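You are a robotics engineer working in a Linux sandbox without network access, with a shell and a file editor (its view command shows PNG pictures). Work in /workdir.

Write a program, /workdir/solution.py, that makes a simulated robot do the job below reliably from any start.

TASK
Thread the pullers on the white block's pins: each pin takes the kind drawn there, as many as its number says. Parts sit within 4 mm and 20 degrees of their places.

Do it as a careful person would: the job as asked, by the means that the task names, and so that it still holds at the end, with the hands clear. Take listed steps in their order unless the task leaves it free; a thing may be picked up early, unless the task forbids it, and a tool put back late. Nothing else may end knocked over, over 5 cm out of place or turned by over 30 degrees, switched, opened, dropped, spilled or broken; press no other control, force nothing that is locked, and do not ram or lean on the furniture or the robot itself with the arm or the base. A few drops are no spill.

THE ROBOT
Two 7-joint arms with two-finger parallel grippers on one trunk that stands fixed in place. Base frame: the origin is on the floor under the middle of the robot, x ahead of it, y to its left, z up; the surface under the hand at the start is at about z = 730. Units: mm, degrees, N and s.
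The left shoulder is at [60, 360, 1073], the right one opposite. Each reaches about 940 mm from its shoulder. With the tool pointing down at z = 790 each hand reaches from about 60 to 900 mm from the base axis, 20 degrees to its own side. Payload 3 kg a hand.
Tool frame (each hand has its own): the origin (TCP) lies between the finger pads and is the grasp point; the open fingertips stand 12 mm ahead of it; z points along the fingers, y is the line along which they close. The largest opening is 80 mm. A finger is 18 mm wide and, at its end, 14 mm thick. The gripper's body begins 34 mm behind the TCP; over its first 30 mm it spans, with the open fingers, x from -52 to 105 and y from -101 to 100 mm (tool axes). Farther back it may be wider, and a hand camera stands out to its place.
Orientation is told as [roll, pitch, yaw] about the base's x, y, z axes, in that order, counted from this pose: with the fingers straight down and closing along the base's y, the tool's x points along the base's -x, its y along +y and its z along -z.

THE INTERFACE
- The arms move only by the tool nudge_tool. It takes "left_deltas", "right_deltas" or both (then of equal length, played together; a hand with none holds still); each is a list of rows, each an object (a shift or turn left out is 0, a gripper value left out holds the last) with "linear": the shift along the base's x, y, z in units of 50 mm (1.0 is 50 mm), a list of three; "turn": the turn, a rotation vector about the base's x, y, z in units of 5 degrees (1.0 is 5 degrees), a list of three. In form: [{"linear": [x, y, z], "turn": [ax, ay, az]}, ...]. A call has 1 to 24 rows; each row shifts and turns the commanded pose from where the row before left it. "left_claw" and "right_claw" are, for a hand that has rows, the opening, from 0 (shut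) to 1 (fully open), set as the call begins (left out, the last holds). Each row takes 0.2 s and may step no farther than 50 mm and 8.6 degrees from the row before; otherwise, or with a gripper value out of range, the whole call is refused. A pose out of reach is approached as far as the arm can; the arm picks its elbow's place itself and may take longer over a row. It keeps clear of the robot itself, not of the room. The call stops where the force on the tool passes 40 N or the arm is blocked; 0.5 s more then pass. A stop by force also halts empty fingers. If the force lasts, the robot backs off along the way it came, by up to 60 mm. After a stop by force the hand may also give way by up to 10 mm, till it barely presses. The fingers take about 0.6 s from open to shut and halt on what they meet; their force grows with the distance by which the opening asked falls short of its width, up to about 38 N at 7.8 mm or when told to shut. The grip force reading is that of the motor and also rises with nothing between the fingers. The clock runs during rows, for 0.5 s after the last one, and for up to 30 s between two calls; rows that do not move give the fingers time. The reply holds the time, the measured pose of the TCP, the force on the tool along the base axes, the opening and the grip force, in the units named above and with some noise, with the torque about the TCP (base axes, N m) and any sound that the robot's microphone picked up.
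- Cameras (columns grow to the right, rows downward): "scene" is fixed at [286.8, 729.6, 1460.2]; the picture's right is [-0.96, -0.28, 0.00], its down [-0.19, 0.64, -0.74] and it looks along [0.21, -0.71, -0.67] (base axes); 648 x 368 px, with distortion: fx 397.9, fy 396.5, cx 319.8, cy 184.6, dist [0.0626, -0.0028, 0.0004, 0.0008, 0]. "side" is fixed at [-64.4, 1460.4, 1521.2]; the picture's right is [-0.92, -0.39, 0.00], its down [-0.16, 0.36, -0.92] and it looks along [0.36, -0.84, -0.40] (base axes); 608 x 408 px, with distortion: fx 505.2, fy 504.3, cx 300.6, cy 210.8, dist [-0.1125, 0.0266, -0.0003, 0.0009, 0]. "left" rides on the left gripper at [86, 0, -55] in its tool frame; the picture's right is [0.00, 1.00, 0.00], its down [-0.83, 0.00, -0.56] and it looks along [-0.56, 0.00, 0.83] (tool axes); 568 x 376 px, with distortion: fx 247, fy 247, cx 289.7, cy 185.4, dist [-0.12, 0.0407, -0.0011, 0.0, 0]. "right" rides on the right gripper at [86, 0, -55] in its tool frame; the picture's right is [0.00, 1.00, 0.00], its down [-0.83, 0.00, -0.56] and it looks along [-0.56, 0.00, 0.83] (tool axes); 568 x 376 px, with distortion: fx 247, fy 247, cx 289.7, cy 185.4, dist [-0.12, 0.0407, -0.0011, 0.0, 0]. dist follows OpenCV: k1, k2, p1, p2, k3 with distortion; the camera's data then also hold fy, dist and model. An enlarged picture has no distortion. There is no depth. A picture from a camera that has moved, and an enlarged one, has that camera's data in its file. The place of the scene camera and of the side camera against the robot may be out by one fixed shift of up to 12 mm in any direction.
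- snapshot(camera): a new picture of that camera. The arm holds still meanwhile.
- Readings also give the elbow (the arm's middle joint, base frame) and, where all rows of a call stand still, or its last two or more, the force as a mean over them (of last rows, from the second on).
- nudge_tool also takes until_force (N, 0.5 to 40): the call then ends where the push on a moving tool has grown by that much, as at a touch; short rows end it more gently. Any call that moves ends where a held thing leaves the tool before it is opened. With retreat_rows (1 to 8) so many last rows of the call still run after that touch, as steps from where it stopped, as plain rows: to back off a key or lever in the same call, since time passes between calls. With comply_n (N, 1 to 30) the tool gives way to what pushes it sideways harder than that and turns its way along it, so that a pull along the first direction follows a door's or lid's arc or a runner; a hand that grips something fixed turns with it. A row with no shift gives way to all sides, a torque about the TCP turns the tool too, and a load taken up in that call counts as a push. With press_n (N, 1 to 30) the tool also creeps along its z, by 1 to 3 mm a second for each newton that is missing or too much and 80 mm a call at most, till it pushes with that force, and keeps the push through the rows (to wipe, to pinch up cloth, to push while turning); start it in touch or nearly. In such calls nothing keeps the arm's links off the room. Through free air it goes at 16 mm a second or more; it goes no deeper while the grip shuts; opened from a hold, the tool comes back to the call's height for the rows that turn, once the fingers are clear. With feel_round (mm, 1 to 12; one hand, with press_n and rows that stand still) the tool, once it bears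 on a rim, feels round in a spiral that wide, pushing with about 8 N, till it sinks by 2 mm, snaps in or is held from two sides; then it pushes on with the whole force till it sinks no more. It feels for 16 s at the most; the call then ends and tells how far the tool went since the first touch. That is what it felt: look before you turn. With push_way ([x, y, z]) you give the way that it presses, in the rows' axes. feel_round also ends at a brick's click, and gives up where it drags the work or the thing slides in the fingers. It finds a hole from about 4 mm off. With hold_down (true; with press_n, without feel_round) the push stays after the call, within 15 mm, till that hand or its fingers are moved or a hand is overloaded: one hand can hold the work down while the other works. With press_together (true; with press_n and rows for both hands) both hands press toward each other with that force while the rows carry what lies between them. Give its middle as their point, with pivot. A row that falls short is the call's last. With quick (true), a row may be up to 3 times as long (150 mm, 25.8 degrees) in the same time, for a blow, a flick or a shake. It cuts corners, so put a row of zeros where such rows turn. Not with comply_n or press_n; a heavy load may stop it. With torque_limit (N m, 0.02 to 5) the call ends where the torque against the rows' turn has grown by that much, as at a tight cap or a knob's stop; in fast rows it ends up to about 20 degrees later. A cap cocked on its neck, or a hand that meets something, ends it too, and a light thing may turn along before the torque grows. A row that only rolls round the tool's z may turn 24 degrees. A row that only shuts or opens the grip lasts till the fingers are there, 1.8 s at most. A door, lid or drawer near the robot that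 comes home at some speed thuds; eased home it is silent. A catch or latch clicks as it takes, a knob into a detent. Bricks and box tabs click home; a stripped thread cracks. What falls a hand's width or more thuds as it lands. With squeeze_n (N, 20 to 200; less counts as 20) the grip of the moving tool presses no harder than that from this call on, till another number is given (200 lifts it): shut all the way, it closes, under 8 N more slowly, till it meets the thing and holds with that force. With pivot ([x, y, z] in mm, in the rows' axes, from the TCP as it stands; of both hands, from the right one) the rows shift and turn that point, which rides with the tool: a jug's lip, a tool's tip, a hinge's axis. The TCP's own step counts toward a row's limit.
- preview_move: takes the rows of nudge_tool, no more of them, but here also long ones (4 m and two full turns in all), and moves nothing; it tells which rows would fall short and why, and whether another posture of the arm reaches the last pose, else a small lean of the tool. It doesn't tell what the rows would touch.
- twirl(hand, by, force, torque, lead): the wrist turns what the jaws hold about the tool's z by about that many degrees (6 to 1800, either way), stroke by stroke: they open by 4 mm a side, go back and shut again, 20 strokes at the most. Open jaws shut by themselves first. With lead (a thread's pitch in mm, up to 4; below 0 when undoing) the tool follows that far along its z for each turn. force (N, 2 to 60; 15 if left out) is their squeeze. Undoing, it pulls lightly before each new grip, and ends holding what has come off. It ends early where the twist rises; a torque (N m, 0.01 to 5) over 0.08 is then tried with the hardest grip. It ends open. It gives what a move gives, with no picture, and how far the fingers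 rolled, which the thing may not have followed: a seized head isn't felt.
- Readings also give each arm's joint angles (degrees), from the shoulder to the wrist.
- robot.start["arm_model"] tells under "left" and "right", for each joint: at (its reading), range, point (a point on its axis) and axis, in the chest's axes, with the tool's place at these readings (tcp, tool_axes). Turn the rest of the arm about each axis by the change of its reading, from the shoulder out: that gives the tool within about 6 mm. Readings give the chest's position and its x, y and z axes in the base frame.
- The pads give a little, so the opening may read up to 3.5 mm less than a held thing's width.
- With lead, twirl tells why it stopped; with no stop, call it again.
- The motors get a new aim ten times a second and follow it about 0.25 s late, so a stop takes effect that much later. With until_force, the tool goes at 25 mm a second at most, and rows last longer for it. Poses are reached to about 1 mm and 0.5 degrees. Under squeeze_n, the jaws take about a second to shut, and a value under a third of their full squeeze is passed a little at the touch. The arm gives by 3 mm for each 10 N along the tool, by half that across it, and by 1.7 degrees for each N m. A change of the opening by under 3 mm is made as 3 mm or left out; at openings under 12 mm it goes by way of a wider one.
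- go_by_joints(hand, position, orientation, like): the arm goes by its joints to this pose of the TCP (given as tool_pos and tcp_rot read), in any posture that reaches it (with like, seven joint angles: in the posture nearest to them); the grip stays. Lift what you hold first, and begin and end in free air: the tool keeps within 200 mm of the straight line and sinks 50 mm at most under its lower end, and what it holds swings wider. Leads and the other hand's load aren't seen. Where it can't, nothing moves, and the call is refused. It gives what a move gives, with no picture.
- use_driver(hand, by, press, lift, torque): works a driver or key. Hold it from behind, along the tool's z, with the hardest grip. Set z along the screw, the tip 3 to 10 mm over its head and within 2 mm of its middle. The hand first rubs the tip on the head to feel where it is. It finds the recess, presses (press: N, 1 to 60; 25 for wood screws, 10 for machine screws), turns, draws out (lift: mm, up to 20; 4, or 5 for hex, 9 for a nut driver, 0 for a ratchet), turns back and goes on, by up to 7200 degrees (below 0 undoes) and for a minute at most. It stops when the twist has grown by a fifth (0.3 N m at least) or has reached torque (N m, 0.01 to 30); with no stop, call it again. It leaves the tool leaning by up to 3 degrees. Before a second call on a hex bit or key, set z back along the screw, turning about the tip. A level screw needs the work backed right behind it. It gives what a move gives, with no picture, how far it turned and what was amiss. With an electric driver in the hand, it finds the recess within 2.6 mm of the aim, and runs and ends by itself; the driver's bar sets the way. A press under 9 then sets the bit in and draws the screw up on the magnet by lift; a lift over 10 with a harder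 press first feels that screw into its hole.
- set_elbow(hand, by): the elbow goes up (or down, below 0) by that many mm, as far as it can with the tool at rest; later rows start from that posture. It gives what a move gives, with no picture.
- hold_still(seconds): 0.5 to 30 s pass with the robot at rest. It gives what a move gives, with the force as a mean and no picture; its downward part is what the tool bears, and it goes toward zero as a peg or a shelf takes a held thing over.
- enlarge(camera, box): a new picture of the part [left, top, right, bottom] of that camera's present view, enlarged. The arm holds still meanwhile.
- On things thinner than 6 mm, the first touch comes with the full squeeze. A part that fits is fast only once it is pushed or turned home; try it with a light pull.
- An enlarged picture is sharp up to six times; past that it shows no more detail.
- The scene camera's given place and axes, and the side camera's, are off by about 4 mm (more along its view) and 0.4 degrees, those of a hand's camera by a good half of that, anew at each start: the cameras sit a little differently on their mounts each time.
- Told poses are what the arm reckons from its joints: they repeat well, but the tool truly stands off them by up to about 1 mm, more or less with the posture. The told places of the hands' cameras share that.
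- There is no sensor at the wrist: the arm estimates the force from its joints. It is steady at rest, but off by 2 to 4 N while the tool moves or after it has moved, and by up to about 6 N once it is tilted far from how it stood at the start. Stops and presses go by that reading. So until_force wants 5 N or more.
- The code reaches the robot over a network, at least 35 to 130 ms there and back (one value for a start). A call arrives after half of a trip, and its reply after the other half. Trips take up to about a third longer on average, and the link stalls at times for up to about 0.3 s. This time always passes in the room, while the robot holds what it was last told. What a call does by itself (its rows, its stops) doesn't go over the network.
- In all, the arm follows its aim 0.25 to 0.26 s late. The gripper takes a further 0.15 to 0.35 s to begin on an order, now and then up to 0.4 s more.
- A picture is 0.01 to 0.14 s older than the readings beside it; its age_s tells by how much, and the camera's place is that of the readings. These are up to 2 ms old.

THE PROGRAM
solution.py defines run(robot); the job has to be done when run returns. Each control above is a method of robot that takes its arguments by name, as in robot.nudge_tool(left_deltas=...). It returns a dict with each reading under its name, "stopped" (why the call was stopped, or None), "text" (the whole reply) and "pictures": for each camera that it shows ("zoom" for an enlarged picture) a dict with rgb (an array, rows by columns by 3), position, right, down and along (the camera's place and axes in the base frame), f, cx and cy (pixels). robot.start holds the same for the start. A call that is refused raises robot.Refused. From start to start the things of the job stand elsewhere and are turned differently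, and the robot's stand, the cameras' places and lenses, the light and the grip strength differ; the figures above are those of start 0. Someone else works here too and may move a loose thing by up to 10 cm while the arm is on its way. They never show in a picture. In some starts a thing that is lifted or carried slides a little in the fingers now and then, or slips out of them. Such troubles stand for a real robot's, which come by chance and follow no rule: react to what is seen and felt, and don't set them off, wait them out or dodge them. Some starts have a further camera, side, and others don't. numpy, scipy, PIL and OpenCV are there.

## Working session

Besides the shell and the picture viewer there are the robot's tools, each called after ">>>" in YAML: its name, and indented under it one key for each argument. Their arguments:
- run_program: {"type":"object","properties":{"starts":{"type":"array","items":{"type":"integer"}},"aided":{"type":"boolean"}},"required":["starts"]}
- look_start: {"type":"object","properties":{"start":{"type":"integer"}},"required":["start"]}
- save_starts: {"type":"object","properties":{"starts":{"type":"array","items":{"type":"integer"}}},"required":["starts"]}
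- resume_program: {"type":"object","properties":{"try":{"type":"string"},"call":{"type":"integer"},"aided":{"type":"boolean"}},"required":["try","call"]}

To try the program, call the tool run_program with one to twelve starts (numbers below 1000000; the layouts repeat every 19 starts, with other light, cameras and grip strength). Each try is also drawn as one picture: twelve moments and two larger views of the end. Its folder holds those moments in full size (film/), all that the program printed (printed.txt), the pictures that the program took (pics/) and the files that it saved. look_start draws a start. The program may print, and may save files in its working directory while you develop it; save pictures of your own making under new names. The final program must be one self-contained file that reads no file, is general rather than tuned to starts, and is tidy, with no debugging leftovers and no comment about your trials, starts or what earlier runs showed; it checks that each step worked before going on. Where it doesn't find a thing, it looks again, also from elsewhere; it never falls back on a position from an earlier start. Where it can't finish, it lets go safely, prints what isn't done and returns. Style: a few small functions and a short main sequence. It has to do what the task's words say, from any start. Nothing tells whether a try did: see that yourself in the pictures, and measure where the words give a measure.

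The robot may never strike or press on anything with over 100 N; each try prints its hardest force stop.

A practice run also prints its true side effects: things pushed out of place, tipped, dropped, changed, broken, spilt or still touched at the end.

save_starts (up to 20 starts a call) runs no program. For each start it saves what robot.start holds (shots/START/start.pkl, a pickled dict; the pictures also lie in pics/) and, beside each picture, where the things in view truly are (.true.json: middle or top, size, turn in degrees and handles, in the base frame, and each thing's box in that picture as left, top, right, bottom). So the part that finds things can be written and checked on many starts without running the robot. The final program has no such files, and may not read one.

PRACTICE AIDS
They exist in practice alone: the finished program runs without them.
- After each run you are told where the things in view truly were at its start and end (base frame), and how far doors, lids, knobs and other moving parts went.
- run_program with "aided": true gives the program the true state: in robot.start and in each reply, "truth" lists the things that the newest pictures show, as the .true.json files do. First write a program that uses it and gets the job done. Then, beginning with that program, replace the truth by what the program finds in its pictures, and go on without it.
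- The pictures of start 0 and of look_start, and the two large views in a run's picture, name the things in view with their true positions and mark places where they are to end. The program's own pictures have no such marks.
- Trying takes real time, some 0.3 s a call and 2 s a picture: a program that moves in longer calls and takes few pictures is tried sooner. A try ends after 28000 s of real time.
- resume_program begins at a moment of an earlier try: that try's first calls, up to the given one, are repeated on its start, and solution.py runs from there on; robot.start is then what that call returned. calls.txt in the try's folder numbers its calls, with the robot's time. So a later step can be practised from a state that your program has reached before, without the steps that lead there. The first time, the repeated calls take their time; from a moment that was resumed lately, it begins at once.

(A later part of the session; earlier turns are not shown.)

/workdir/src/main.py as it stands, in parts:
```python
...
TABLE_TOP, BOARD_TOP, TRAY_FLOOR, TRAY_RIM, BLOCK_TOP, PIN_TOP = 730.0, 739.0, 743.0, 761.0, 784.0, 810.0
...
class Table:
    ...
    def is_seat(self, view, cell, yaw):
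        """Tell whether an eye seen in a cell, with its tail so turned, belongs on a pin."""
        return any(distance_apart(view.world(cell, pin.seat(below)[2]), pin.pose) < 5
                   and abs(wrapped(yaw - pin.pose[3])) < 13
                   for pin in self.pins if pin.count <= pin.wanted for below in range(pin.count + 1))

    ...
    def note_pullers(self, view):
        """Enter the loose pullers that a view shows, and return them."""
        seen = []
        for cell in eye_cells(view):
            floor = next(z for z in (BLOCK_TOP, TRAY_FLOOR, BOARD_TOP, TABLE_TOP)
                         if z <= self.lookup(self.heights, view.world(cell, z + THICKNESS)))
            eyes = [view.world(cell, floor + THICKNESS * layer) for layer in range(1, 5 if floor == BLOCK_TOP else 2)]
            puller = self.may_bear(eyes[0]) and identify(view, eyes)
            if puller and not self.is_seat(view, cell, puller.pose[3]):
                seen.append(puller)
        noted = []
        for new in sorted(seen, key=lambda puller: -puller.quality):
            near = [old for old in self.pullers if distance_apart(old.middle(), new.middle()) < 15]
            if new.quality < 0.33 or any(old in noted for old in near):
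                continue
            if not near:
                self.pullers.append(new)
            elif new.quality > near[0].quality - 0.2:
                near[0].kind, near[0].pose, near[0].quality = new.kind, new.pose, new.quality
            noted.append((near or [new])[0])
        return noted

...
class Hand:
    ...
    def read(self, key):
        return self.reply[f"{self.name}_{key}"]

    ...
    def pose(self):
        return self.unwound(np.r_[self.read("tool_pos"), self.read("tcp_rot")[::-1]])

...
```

```bash
cd /workdir && sed -n 930,1400p src/main.py
```

```text
    strain = np.maximum(hand.strain(poses), hand.strain(hovering(poses)))
    cost = (30 * ~direct + 2 * flip * direct + 6 * tight + 0.4 * abs(pitch) + abs(offset) * (1 + abs(pitch) / 8)
            + 4 * (heading % 90 > 0) + 0.12 * width + 30 * abs(across[:, 2])
            + 0.2 * np.linalg.norm(middle - puller.middle(), axis=1) + strain.clip(min=0)
            + 0.01 * hand.turn_to(poses) + RNG.uniform(0, 12 * puller.misses, len(x)))
    usable = np.flatnonzero((strain < 9) & (abs(across[:, 2]) < 0.4) & (abs(offset) < 6.2 - abs(pitch) / 8))
    usable = usable[np.argsort(cost[usable])]
    charts = [cv2.dilate(chart, disc(margin)) for margin in (4, 2)]
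    openings = width + np.where(tight, 5, 8)
    spare = 2 + (9 - abs(corner)) * abs(np.sin(np.radians(pitch)))
    for part in batches(usable, 150):
        floors = [table.lowest(wide, poses[part], openings[part]) for wide in charts]
        for i, z in zip(part, np.where(tight[part], floors[1], floors[0])):
            if z < poses[i, 2] + spare[i]:
                pose = at_height(poses[i], max(z, poses[i, 2] - 2 * (lean(puller.pose) > 0)))
                return Grasp(hand, pose, width[i], openings[i], pins[flip[i]] if direct[i] else None, cost[i])
    return None


def passable(hand, poses, wide):
    """Those poses in which the shut hand is within reach and clear of the chart."""
    poses = poses[hand.strain(poses) < 9]
    return poses[hand.table.lowest(wide, poses, np.zeros(len(poses))) < poses[:, 2] - 1.5]


def presses(hand, puller, wide):
    """Poses with the shut fingertips on a puller's back, best first."""
    along = range(0, FLANKS[puller.kind][-1][0] - 2, 4)
    x, y, yaw, pitch, roll = grid(along, span(6, 3), range(0, 360, 10), span(24, 4), span(16, 8)).T
    poses = np.c_[placed(level(np.c_[x, y], THICKNESS), puller.pose), yaw, pitch, roll]
    corners = level(np.c_[-8 * np.sign(pitch), 12 * np.sign(roll)], FINGERTIP)
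    poses[:, :3] += np.einsum("nij,nj->ni", turns(poses), corners)
    strain = np.maximum(hand.strain(poses), hand.strain(hovering(poses)))
    cost = (np.hypot((x - 16) / 2, 2 * y) + abs(pitch) + 2 * abs(roll) + strain.clip(min=0)
            + 0.01 * hand.turn_to(poses) + RNG.uniform(0, 2 * puller.tries, len(x)))
    usable = np.flatnonzero((strain < 9) & ((abs(y) < 6) | (lean(poses) == 0)) & ((y == 0) | (roll == 0)))
    poses, clear = poses[usable[np.argsort(cost[usable])]], poses[:0]
    while len(poses) and len(clear) < 200:
        poses, clear = poses[400:], np.r_[clear, passable(hand, poses[:400], wide)]
    return clear


def drag_ways(hand, puller, chart):
    """Straight ways that lead a puller to where it is easier to take, best first.

    Each comes as its shifts, and the shift at which a leaning puller drops off its rest.
    """
    table, outline, lengths = hand.table, puller.outline(0), np.arange(0, 240, 6)
    high = chart > outline[:, 2].min() + 3
    headings = np.radians(np.arange(0, 360, 7.5))
    shifts = np.c_[np.cos(headings), np.sin(headings), 0 * headings][:, None] * lengths[:, None]
    middles = puller.middle() + shifts
    gaps = table.lookup(depth_in(~high) - depth_in(high), outline + shifts[:, :, None]).min(2)
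    depths = placed(middles, inverse(table.board))[..., 0]
    safe = depths > min(depths[0, 0], 22 - BOARD_HALF[0] - TABLE_IN_FRONT) - 1
    free = np.logical_and.accumulate(safe & (gaps > min(gaps[0, 0], 3) - 1.5), axis=1)
    wide, takable = cv2.dilate(chart, disc(5)), np.zeros(free.shape, bool)
    for x, flip, pitch in grid((EYE_TO_GRIP, 22), (0, 180), span(16, 8)):
        untried = free & ~takable
        tip = np.r_[placed((x, 0, 0), puller.pose)[:2], outline[:, 2].min(), puller.pose[3] + flip, pitch, 0]
        poses = compose(tip, np.array([0, 0, FINGERTIP + 3, 0, 0, 0])) + np.pad(shifts[untried], ((0, 0), (0, 3)))
        takable[untried] = hand.reaches(poses) & (table.lowest(wide, poses, np.full(len(poses), 28)) < poses[:, 2])
    distance = distance_apart(middles, hand.shoulder)
    headroom = table.lookup(depth_in(chart < BLOCK_TOP), middles).clip(max=110)
    worth = 20 * takable + gaps.clip(max=12) + headroom / 10 - (distance - 760).clip(min=0) / 6 - 0.05 * lengths
    worth[~free | (lengths < 12)] = -np.inf
    return [(shifts[i, 1:worth[i].argmax() + 1], shifts[i, (gaps[i] > 0).argmax()])
            for i in np.argsort(-worth.max(1)) if free[i, 2]]


def plan_drag(hand, puller, chart):
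    """Where to press on a puller and by what shift to draw it, with the hand clear of all else; or None."""
    wide = cv2.dilate(chart, disc(2))
    clear, floor = presses(hand, puller, wide), puller.outline(0)[:, 2].min()
    for shifts, drop in drag_ways(hand, puller, chart) if len(clear) else ():
        fitting, plan = clear, None
        for count, shift in enumerate(shifts, 1):
            fitting = shifted(passable(hand, shifted(fitting, *shift), wide), *-shift)
            if not len(fitting):
                break
            plan = (fitting[0], shift) if count >= min(3, len(shifts)) else None
        fallen = Puller(puller.kind, at_height(shifted(puller.pose, *drop), floor) * (1, 1, 1, 1, 0, 0))
        if plan and (lean(puller.pose) < 6 or puller.tries > 4 or len(presses(hand, fallen, wide)) > 50):
            return plan
    return None


def free_spot(hand, kind, held):
    """A pose in which a hand lays its puller down in the open, from where it can be threaded."""
    table, chart = hand.table, hand.table.obstacles()
    room = depth_in(cv2.morphologyEx(chart, cv2.MORPH_GRADIENT, disc(1)) == 0)
    spots = placed(level(grid(span(130, 13), span(390, 13)), 0), table.board)
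    spots[:, 2] = table.lookup(chart, spots)
    spots = np.c_[spots, 0 * spots][(table.lookup(room, spots) > 30) & (spots[:, 2] <= TRAY_FLOOR)]
    takers = [(taker, flip) for taker in (hand, hand.other) for flip in (0, 180) if pin_for(taker, kind, flip)]
    wide, options = cv2.dilate(chart, disc(8)), []
    for yaw in range(0, 360, 30):
        lying = compose(np.array([0, 0, 0, yaw, 0, 0]), np.array([-17, 0, 0, 0, 0, 0]))
        laying = compose(lying, inverse(held))
        laying[4:] = laying[4:].clip((-24, -5), (24, 5))
        laying[:3] = placed((17, 0, 0), lying) - placed(placed((17, 0, 0), held), np.r_[0, 0, 0, laying[3:]])
        poses = spots + laying
        effort = distance_apart(poses, hand.pose) + hand.turn_to(poses)
        cost = 100 + 0.02 * effort - table.lookup(room, spots).clip(0, 55)
        for taker, flip in takers:
            taking = spots + compose(lying, np.array([EYE_TO_GRIP, 0, FINGERTIP, flip, 0, 0]))
            turned = [taker.reaches(taking + (30, 0, 0, turn, 0, 0)) for turn in (-25, 25)]
            cost -= 50 * (turned[0] & turned[1] & (cost > 0)) * (1 + (taker is hand))
        options += [(cost[i], poses[i], spots[i] + lying) for i in np.flatnonzero(hand.reaches(poses))]
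    for _, pose, lying in sorted(options, key=lambda option: option[0]):
        trials = np.array([pose, compose(lying, np.array([EYE_TO_GRIP, 0, FINGERTIP, 0, 0, 0])),
                           compose(lying, np.array([EYE_TO_GRIP, 0, FINGERTIP, 180, 0, 0]))])
        openings = np.array([hand.read("finger_gap") + 12, 34, 34])
        bare = np.broadcast_to(lying[2], wide.shape)
        if (table.lowest(wide, trials, openings) < table.lowest(bare, trials, openings) + 1).all():
            return pose, lying
    return None


# Handling

def look_around(hand, puller, point):
    """Look for a lost puller round a point; keep it on the list only if it turns up."""
    point = np.r_[point[:2], TRAY_FLOOR]
    follow_block(hand)
    view = hand.aim(point, 120, 340) and hand.view(point, 140)
    if not view or not hand.table.find_again(puller, view):
        hand.table.pullers.remove(puller)
    keep("around", [view] * bool(view), found=puller in hand.table.pullers)  #D


def inspect(hand, puller):
    """Look closely at how a puller lies; tell whether it is still there."""
    table = hand.table
    hand.take_over()
    if not hand.aim(puller.middle(), 45, 180):
        return False
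    above = hand.view(puller.middle(), 55)
    if not table.find_again(puller, above):
        keep("missing", [above], puller.kind, puller.pose)  #D
        return False
    edges, eye = PULLERS[puller.kind], above.cells(placed((0, 0, THICKNESS), puller.pose))
    floor = np.median(table.lookup(table.heights, puller.outline()))
    flat = np.r_[above.world(eye, floor + THICKNESS)[:2], floor, puller.pose[3], 0, 0]
    flat, flat_score = refine([above], edges, flat, (0.6, 0.6, 0, 2, 0, 0))
    ground = table.lookup(cv2.dilate(table.obstacles(but=puller), disc(6)), placed(edges[:, :3], flat))
    puller.pose = flat
    keep("above", [above], puller.kind, flat, score=flat_score, ground=np.ptp(ground))  #D
    may_lean = np.ptp(ground) > 0 or flat_score < 0.5 or puller.misses
    if may_lean and hand.aim(puller.middle(), 40, 170, least_slant=0.35):
        aslant = hand.view(puller.middle(), 45)
        tilted, score = fit_tilted([above, aslant], edges, eye, flat)
        again, again_score = refine([aslant], edges, flat, (0.7, 0.7, 0, 1, 0, 0))
        if distance_apart(again, flat) > 2 or (flat_score + again_score) / 2 < score - 0.01:
            puller.pose = tilted
        keep("inspect", [above, aslant], puller.kind, tilted, score=score, floor=floor, flat=(flat_score + again_score) / 2, off=np.linalg.norm((again - flat)[:2]), chose="flat" if puller.pose is flat else "TILTED")  #D
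        return max(score, flat_score) > 0.33
    return True


def fit_tilted(views, edges, eye, flat):
    """The best pose, and its score, with the eye anywhere on its ray in the first view."""
    starts = []
    for roll in span(50, 25):
        options = grid(flat[2] + np.arange(-8, 36, 2), flat[3] + span(4, 4), span(45, 7.5), roll + span(8, 8))
        poses = np.c_[[views[0].world(eye, z) for z in options[:, 0]], options[:, 1:]]
        poses[:, :3] -= THICKNESS * turns(poses)[:, :, 2]
        starts += list(poses[np.argsort(-match(views, edges, poses, 0.8))[:2]])
    return max((refine(views, edges, pose, (1, 1, 1.2, 2, 4, 7)) for pose in starts), key=lambda fit: fit[1])


def come_over(hand, pose, opening, puller):
    """Bring the hand over a pose at a puller; return the pose put right by a last look, or None."""
    hand.take_over()
    hover = hovering(pose)
    hand.travel(hover, opening)
    view = hand.view(puller.middle(), 35, past_fingers=True)
    seen, score = refine([view], PULLERS[puller.kind], puller.pose, (1.2, 1.2, 0, 1.5, 0, 0))
    keep("hover", [view], puller.kind, seen, score=score, by=(seen - puller.pose)[[0, 1, 3]])  #D
    if score > 0.4 and distance_apart(seen, puller.pose) < 4:
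        pose, puller.pose = shifted(pose, *(seen - puller.pose)[:2]), seen
    elif hand.table.in_sight(view.place, puller.outline()[::6, None]).all():
        return None
    hand.settle(at_height(pose, hover[2] - 10))
    return pose


def pick(grasp, puller):
    """Take a puller and lift it; return its pose in the hand, or None."""
    hand, held = grasp.hand, None
    pose = come_over(hand, grasp.pose, grasp.opening, puller)
    if pose is None:
        return None
    if hand.touch(pose[2] + 0.8):
        dbg("   TOUCHED", wrapped(hand.pose - pose), hand.read("force"))  #D
        hand.move(shifted(hand.pose, z=1))
    if hand.pose[2] < pose[2] + 4:
        hand.grip(grasp.width - 10 if grasp.width > 25 else 0)
        dbg("   shut", hand.read("finger_gap"), grasp.width, hand.read("finger_force"), wrapped(hand.pose - pose))  #D
        if hand.holds() and abs(hand.read("finger_gap") - grasp.width + 1) < 5:
            held = compose(inverse(hand.pose), puller.pose)
        else:
            hand.grip(grasp.opening)
    hand.move(shifted(hand.pose, z=30), step=10)
    return held


def drag(hand, puller, chart):
    """Draw a puller that the fingers can't get round into the open; tell whether there was a way."""
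    plan = plan_drag(hand, puller, chart)
    dbg("   DRAG", *(plan or ["none"]))  #D
    pose = plan and come_over(hand, plan[0], 0, puller)
    if pose is None:
        return False
    if hand.touch(pose[2] - 6) and hand.pose[2] < pose[2] + 6:
        start = hand.pose
        for _ in range(3):
            if hand.move(shifted(hand.pose, z=-4), shifted(start, *plan[1][:2], -4), step=3, until_force=22):
                break
            dbg("   drag stopped", hand.pose - start, hand.reply["stopped"][:90])  #D
        dbg("   dragged", wrapped(start - pose), hand.pose - start, hand.read("force"))  #D
        puller.pose, puller.misses = shifted(puller.pose, *(hand.pose - start)[:2]), 0
    hand.move(shifted(hand.pose, z=30), step=10)
    return True


def see_held(hand, kind, held):
    """The puller's pose in the hand, checked by the camera, or None if it has slid too far."""
    expected = compose(hand.pose, held)
    view = hand.view(Puller(kind, expected).middle(), 33, past_fingers=True)
    pose, score = refine([view], PULLERS[kind], expected, (1.5, 1, 0, 4, 3, 0))
    pose[3] = refine([view], FACES[kind], np.r_[pose[:3], expected[3], pose[4:]], (0.4, 0.4, 0, 4, 2, 0))[0][3]
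    seen = compose(inverse(hand.pose), pose)
    keep("held", [view], kind, seen, score=score, by=wrapped(seen - held)[[0, 1, 3]], prior=held, hand=hand.pose, name=hand.name, gap=hand.read("finger_gap"))  #D
    if score < 0.33 or abs(seen[0] - held[0]) > 4.5:
        dbg("   SLID")  #D
        return None
    return shifted(seen, x=(held[0] - seen[0]) / 2)


def see_pin(hand, pin, held, within):
    """A pin's next seat by this hand's own camera, from the digit beside it; None if that isn't there."""
    pose = compose(pin.pose, inverse(held * (1, 1, 1, 1, 0, 0)))
    camera = pin.digit + placed((-38, 0, 0), np.r_[0, 0, 0, pose[3:]])
    pose = at_height(shifted(pose, *(camera - placed(hand.camera, pose))), PIN_TOP + FINGERTIP + 25)
    hand.travel(shifted(pose, x=-1.4 * max(0, hand.strain(pose))))
    view = hand.view(pin.digit, 30)
    keep("digit", [view], pose=pin.pose, marks=[(np.round(ink.mean(0) - pin.digit, 1)[:2].tolist(), round(len(ink) / view.scale ** 2), read_digit(ink, pin.pose), pin.wanted) for ink in blue_marks(view)])  #D
    for ink in blue_marks(view):
        shift = ink.mean(0) - pin.digit
        if np.linalg.norm(shift) < within and read_digit(ink, pin.pose) == pin.wanted:
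            return shifted(pin.seat(pin.count), *shift[:2])
    dbg("   NO DIGIT")  #D
    return None


def see_seated(hand, pin, seat):
    """Tell whether a puller is seen lying on its seat."""
    view = hand.view(Puller(pin.kind, seat).middle(), 35, past_fingers=True)
    pose, score = refine([view], PULLERS[pin.kind], seat, (1, 1, 0, 3, 0, 0))
    keep("seated", [view], pin.kind, pose, score=score, off=(pose - seat)[[0, 1, 3]])  #D
    return score > 0.35 and distance_apart(pose, seat) < 4 and abs(pose[3] - seat[3]) < 12


def lower_on_pin(hand, goal, over):
    """Go down from over a pin, giving way to it; tell whether the puller got down to its seat."""
    hand.settle(over)
    dbg("   over", wrapped(hand.pose - over), truth_near(hand))  #D
    for _ in range(5):
        hand.move(at_height(hand.pose, goal[2] - 1.5), step=1.4, until_force=6)
        dbg("   threading", wrapped(hand.pose - goal), hand.read("force"), hand.read("finger_gap"), (hand.reply["stopped"] or "")[28:70])  #D
        if not goal[2] + 1.5 < hand.pose[2] < over[2] - 7 or not hand.holds():
            break
        hand.move(shifted(hand.pose, *np.multiply(hand.read("force")[:2], 0.12)))
    return hand.pose[2] < goal[2] + 3


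def thread(hand, pin, held):
    """Bring the held puller's eye down over its pin and let go; tell whether it sits right."""
    seat = see_pin(hand, pin, held, 4)
    if seat is None:
        follow_block(hand)
        seat = see_pin(hand, pin, held, 8)
    held = None if seat is None else see_held(hand, pin.kind, held)
    if held is None:
        return False
    for offset in (0, 2.5, -2.5):
        goal = compose(seat, inverse(shifted(held, x=offset) * (1, 1, 1, 1, 0, 0)))
        over = shifted(goal, z=PIN_TOP + 4 - seat[2])
        if lower_on_pin(hand, goal, over):
            hand.grip(hand.read("finger_gap") + 12)
            hand.move(at_height(hand.pose, over[2] + 15), step=10)
            return see_seated(hand, pin, seat)
        hand.move(at_height(hand.pose, over[2]), step=5)
        if not hand.holds():
            break
    return False


def set_down(hand, puller, held):
    """Lay the held puller down where it is easy to take again; tell whether it got there."""
    pose, lying = free_spot(hand, puller.kind, held) or (compose(puller.pose, inverse(held)), puller.pose)
    dbg("   set down", pose, lying)  #D
    try:
        hand.travel(shifted(pose, z=35))
    except Blocked:
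        if hand.holds():
            raise
        return False
    hand.touch(pose[2])
    hand.grip(hand.read("finger_gap") + 10)
    hand.move(shifted(pose, z=40))
    puller.pose = lying
    return True


def feel_stack(hand, pin):
    """Count the pullers on a pin by touching the top one."""
    hand.take_over()
    poses = np.array([compose(pin.pose, np.array([20, 0, FINGERTIP, yaw, 0, 0])) for yaw in (0, 180)])
    pose = poses[hand.reaches(poses).argmax()]
    hand.travel(shifted(pose, z=35), 0)
    hand.grip(0)
    hand.touch(pose[2] + pin.wanted * THICKNESS + 3)
    hand.move(shifted(pose, z=-2), step=1.2, until_force=6)
    dbg("   FELT", pin.kind, pin.count, hand.pose[2] - pose[2])  #D
    pin.count, pin.in_doubt = max(0, round((hand.pose[2] - pose[2]) / THICKNESS)), False
    hand.move(shifted(pose, z=40))
    hand.table.redraw()
    if pin.count > pin.wanted:
        hand.table.pullers.append(Puller(pin.kind, pin.seat(pin.count - 1)))


def deliver(grasp, puller, held):
    """Put the held puller on its pin, or else down in the open; look for it if it gets lost."""
    hand, table = grasp.hand, grasp.hand.table
    table.pullers.remove(puller)
    try:
        if grasp.pin and hand.holds() and thread(hand, grasp.pin, held):
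            grasp.pin.count += 1
            table.redraw()
            return
    except Blocked as trouble:
        print(f"Threading was cut short: {trouble}")
        dbg("   BLOCKED", trouble, hand.pose, hand.read("finger_gap"))  #D
    laid = hand.holds() and set_down(hand, puller, held)
    table.pullers.append(puller)
    if not laid:
        dbg("   LOST", hand.pose)  #D
        table.doubt(hand.pose)
        look_around(hand, puller, hand.pose)


def fetch(table, hands, puller):
    """Bring one puller a step on: onto its pin if a hand can so take it, else into the open."""
    puller.tries += 1
    hand = nearer(hands, puller.middle())
    dbg("FETCH", puller.kind, puller.middle(), "try", puller.tries, hand.name)  #D
    if not inspect(hand, puller):
        look_around(hand, puller, puller.middle())
        return
    table.doubt(puller.middle())
    chart = table.obstacles(but=puller)
    grasp = min(filter(None, (plan_grasp(each, puller, chart) for each in (hand, hand.other))),
                key=lambda grasp: grasp.cost + 8 * (grasp.hand is not hand), default=None)
    shaky = grasp is None or puller.misses > 1 or (grasp.cost > 50 and puller.tries < 3 and lean(puller.pose) == 0)
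    if (shaky and any(drag(each, puller, chart) for each in (hand, hand.other))) or grasp is None:
        return
    dbg("   grasp", grasp.hand.name, grasp.pose, grasp.width, grasp.opening, grasp.cost, "direct" if grasp.pin else "indirect")  #D
    held = pick(grasp, puller)
    if held is None:
        dbg("   PICK FAILED")  #D
        puller.misses += 1
    else:
        puller.misses = 0
        deliver(grasp, puller, held)


def next_puller(table):
    """The next puller to fetch: any astray on the block, then kind by kind across the table."""
    kinds = list(FLANKS)
    wanted = [puller for puller in table.pullers
              if puller.tries < 12 and (table.open_pins(puller.kind) or table.on_block(puller.middle()))]
    return min(wanted, default=None, key=lambda puller: (
        puller.tries // 5, not table.on_block(puller.middle()), kinds.index(puller.kind),
        puller.pose[1] * (-1) ** kinds.index(puller.kind)))


def fill_pins(table, hands):
    """Fetch pullers till no known one is of use."""
    for _ in range(90):
        puller, doubtful = next_puller(table), [pin for pin in table.pins if pin.in_doubt]
        try:
            if doubtful and not (puller and table.on_block(puller.middle())):
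                feel_stack(nearer(hands, doubtful[0].digit), doubtful[0])
            elif puller:
                fetch(table, hands, puller)
            else:
                return
        except Blocked as trouble:
            print(f"A move was cut short: {trouble}")
            dbg("   BLOCKED IN LOOP", trouble, hands[0].pose, hands[1].pose)  #D
            if any(hand.holds() for hand in hands):
                raise


def check_block(table, hands):
    """Look the block over once more; tell whether every pin is full and nothing lies askew on it."""
    hand = nearer(hands, table.block[:3])
    follow_block(hand)
    for y in (-70, 70):
        target = placed((0, y, BLOCK_TOP), table.block)
        if hand.aim(target, 90, 250, (0, 180)):
            view = hand.view(target, np.array([100, 110]))
            table.note_pullers(view)
            keep("end", [view], left=len(table.pullers))  #D
    return next_puller(table) is None and all(pin.count == pin.wanted for pin in table.pins)


def get_ready(table, hands):
    """Find the block, set both cameras right and read the pins; tell whether that worked."""
    return any(find_block(table, hands) and all(any(calibrate(hand, table) for _ in range(3)) for hand in hands[::-1])
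               and read_pins(hands[0], table) for _ in range(3))


def do_job(table, hands):
    """Survey the table and fill the pins, again from other places while pullers are missing."""
    for offset in ((0, 0), (60, 90), (-40, -80)):
        survey(table, hands, offset)
        dump(table, hands)  #D
        fill_pins(table, hands)
        if check_block(table, hands):
            return


def let_go(hand):
    """Lower whatever the hand still holds onto what is beneath, and withdraw."""
    try:
        if hand.holds():
            hand.move(at_height(hand.pose, TABLE_TOP + FINGERTIP), step=4, until_force=6)
            hand.grip(hand.read("finger_gap") + 12)
        hand.park()
    except (Blocked, hand.robot.Refused) as trouble:
        print(f"The {hand.name} hand did not get to its rest: {trouble}")


def run(robot):
    table = Table()
    hands = [Hand(robot, name, table) for name in ("left", "right")]
    hands[0].other, hands[1].other = hands[1], hands[0]
    try:
        if get_ready(table, hands):
            do_job(table, hands)
        else:
            print("Not done: the block and its numbers could not be made out.")
    except (Blocked, robot.Refused) as trouble:
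        print(f"Stopped early: {trouble}")
        dbg("   STOPPED EARLY", trouble)  #D
    dbg("END", [(pin.count, pin.wanted) for pin in table.pins], sum(pin.count for pin in table.pins))  #D
    for hand in sorted(hands, key=lambda hand: hand.parked):
        let_go(hand)
    for pin in table.pins:
        if pin.count != pin.wanted:
            print(f"Not done: a pin for {pin.kind} pullers holds {pin.count} of {pin.wanted}.")
```

```bash
cd /workdir && python3 - <<'E'
p='src/main.py'
s=open(p).read()
old="""            if puller and not self.is_seat(view, cell, puller.pose[3]):
                seen.append(puller)
"""
new="""            least_quality = 0.4 if floor == BLOCK_TOP else 0.33
            if puller and puller.quality >= least_quality and not self.is_seat(view, cell, puller.pose[3]):
                seen.append(puller)
"""
assert old in s
s=s.replace(old,new)
old="""            if new.quality < 0.33 or any(old in noted for old in near):
"""
new="""            if any(old in noted for old in near):
"""
assert old in s
s=s.replace(old,new)
open(p,'w').write(s)
E
cat dev/build.py; python3 dev/build.py final && python3 -m py_compile solution.py && wc -l solution.py && grep -n "dbg\|keep(\|dump(\|truth\|#D\|open(" solution.py; cp src/main.py /tmp/main_021.py; grep -n "#" solution.py
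```

```text
import sys,re
s=open('/workdir/src/main.py').read()
if sys.argv[1]=='final':
    s=''.join(l for l in s.splitlines(True) if not l.rstrip().endswith('#D'))
else:
    s=s+'\n\n'+open('/workdir/dev/dbg.py').read()
open(sys.argv[2] if len(sys.argv)>2 else '/workdir/solution.py','w').write(s)
compile(s,'solution.py','exec')
print(len(s.splitlines()),'lines')
1351 lines
1351 solution.py
42:# Geometry
200:# Vision
378:# The table and what is on it
560:# The arms
752:# Finding the job
880:# Planning
1036:# Handling
```

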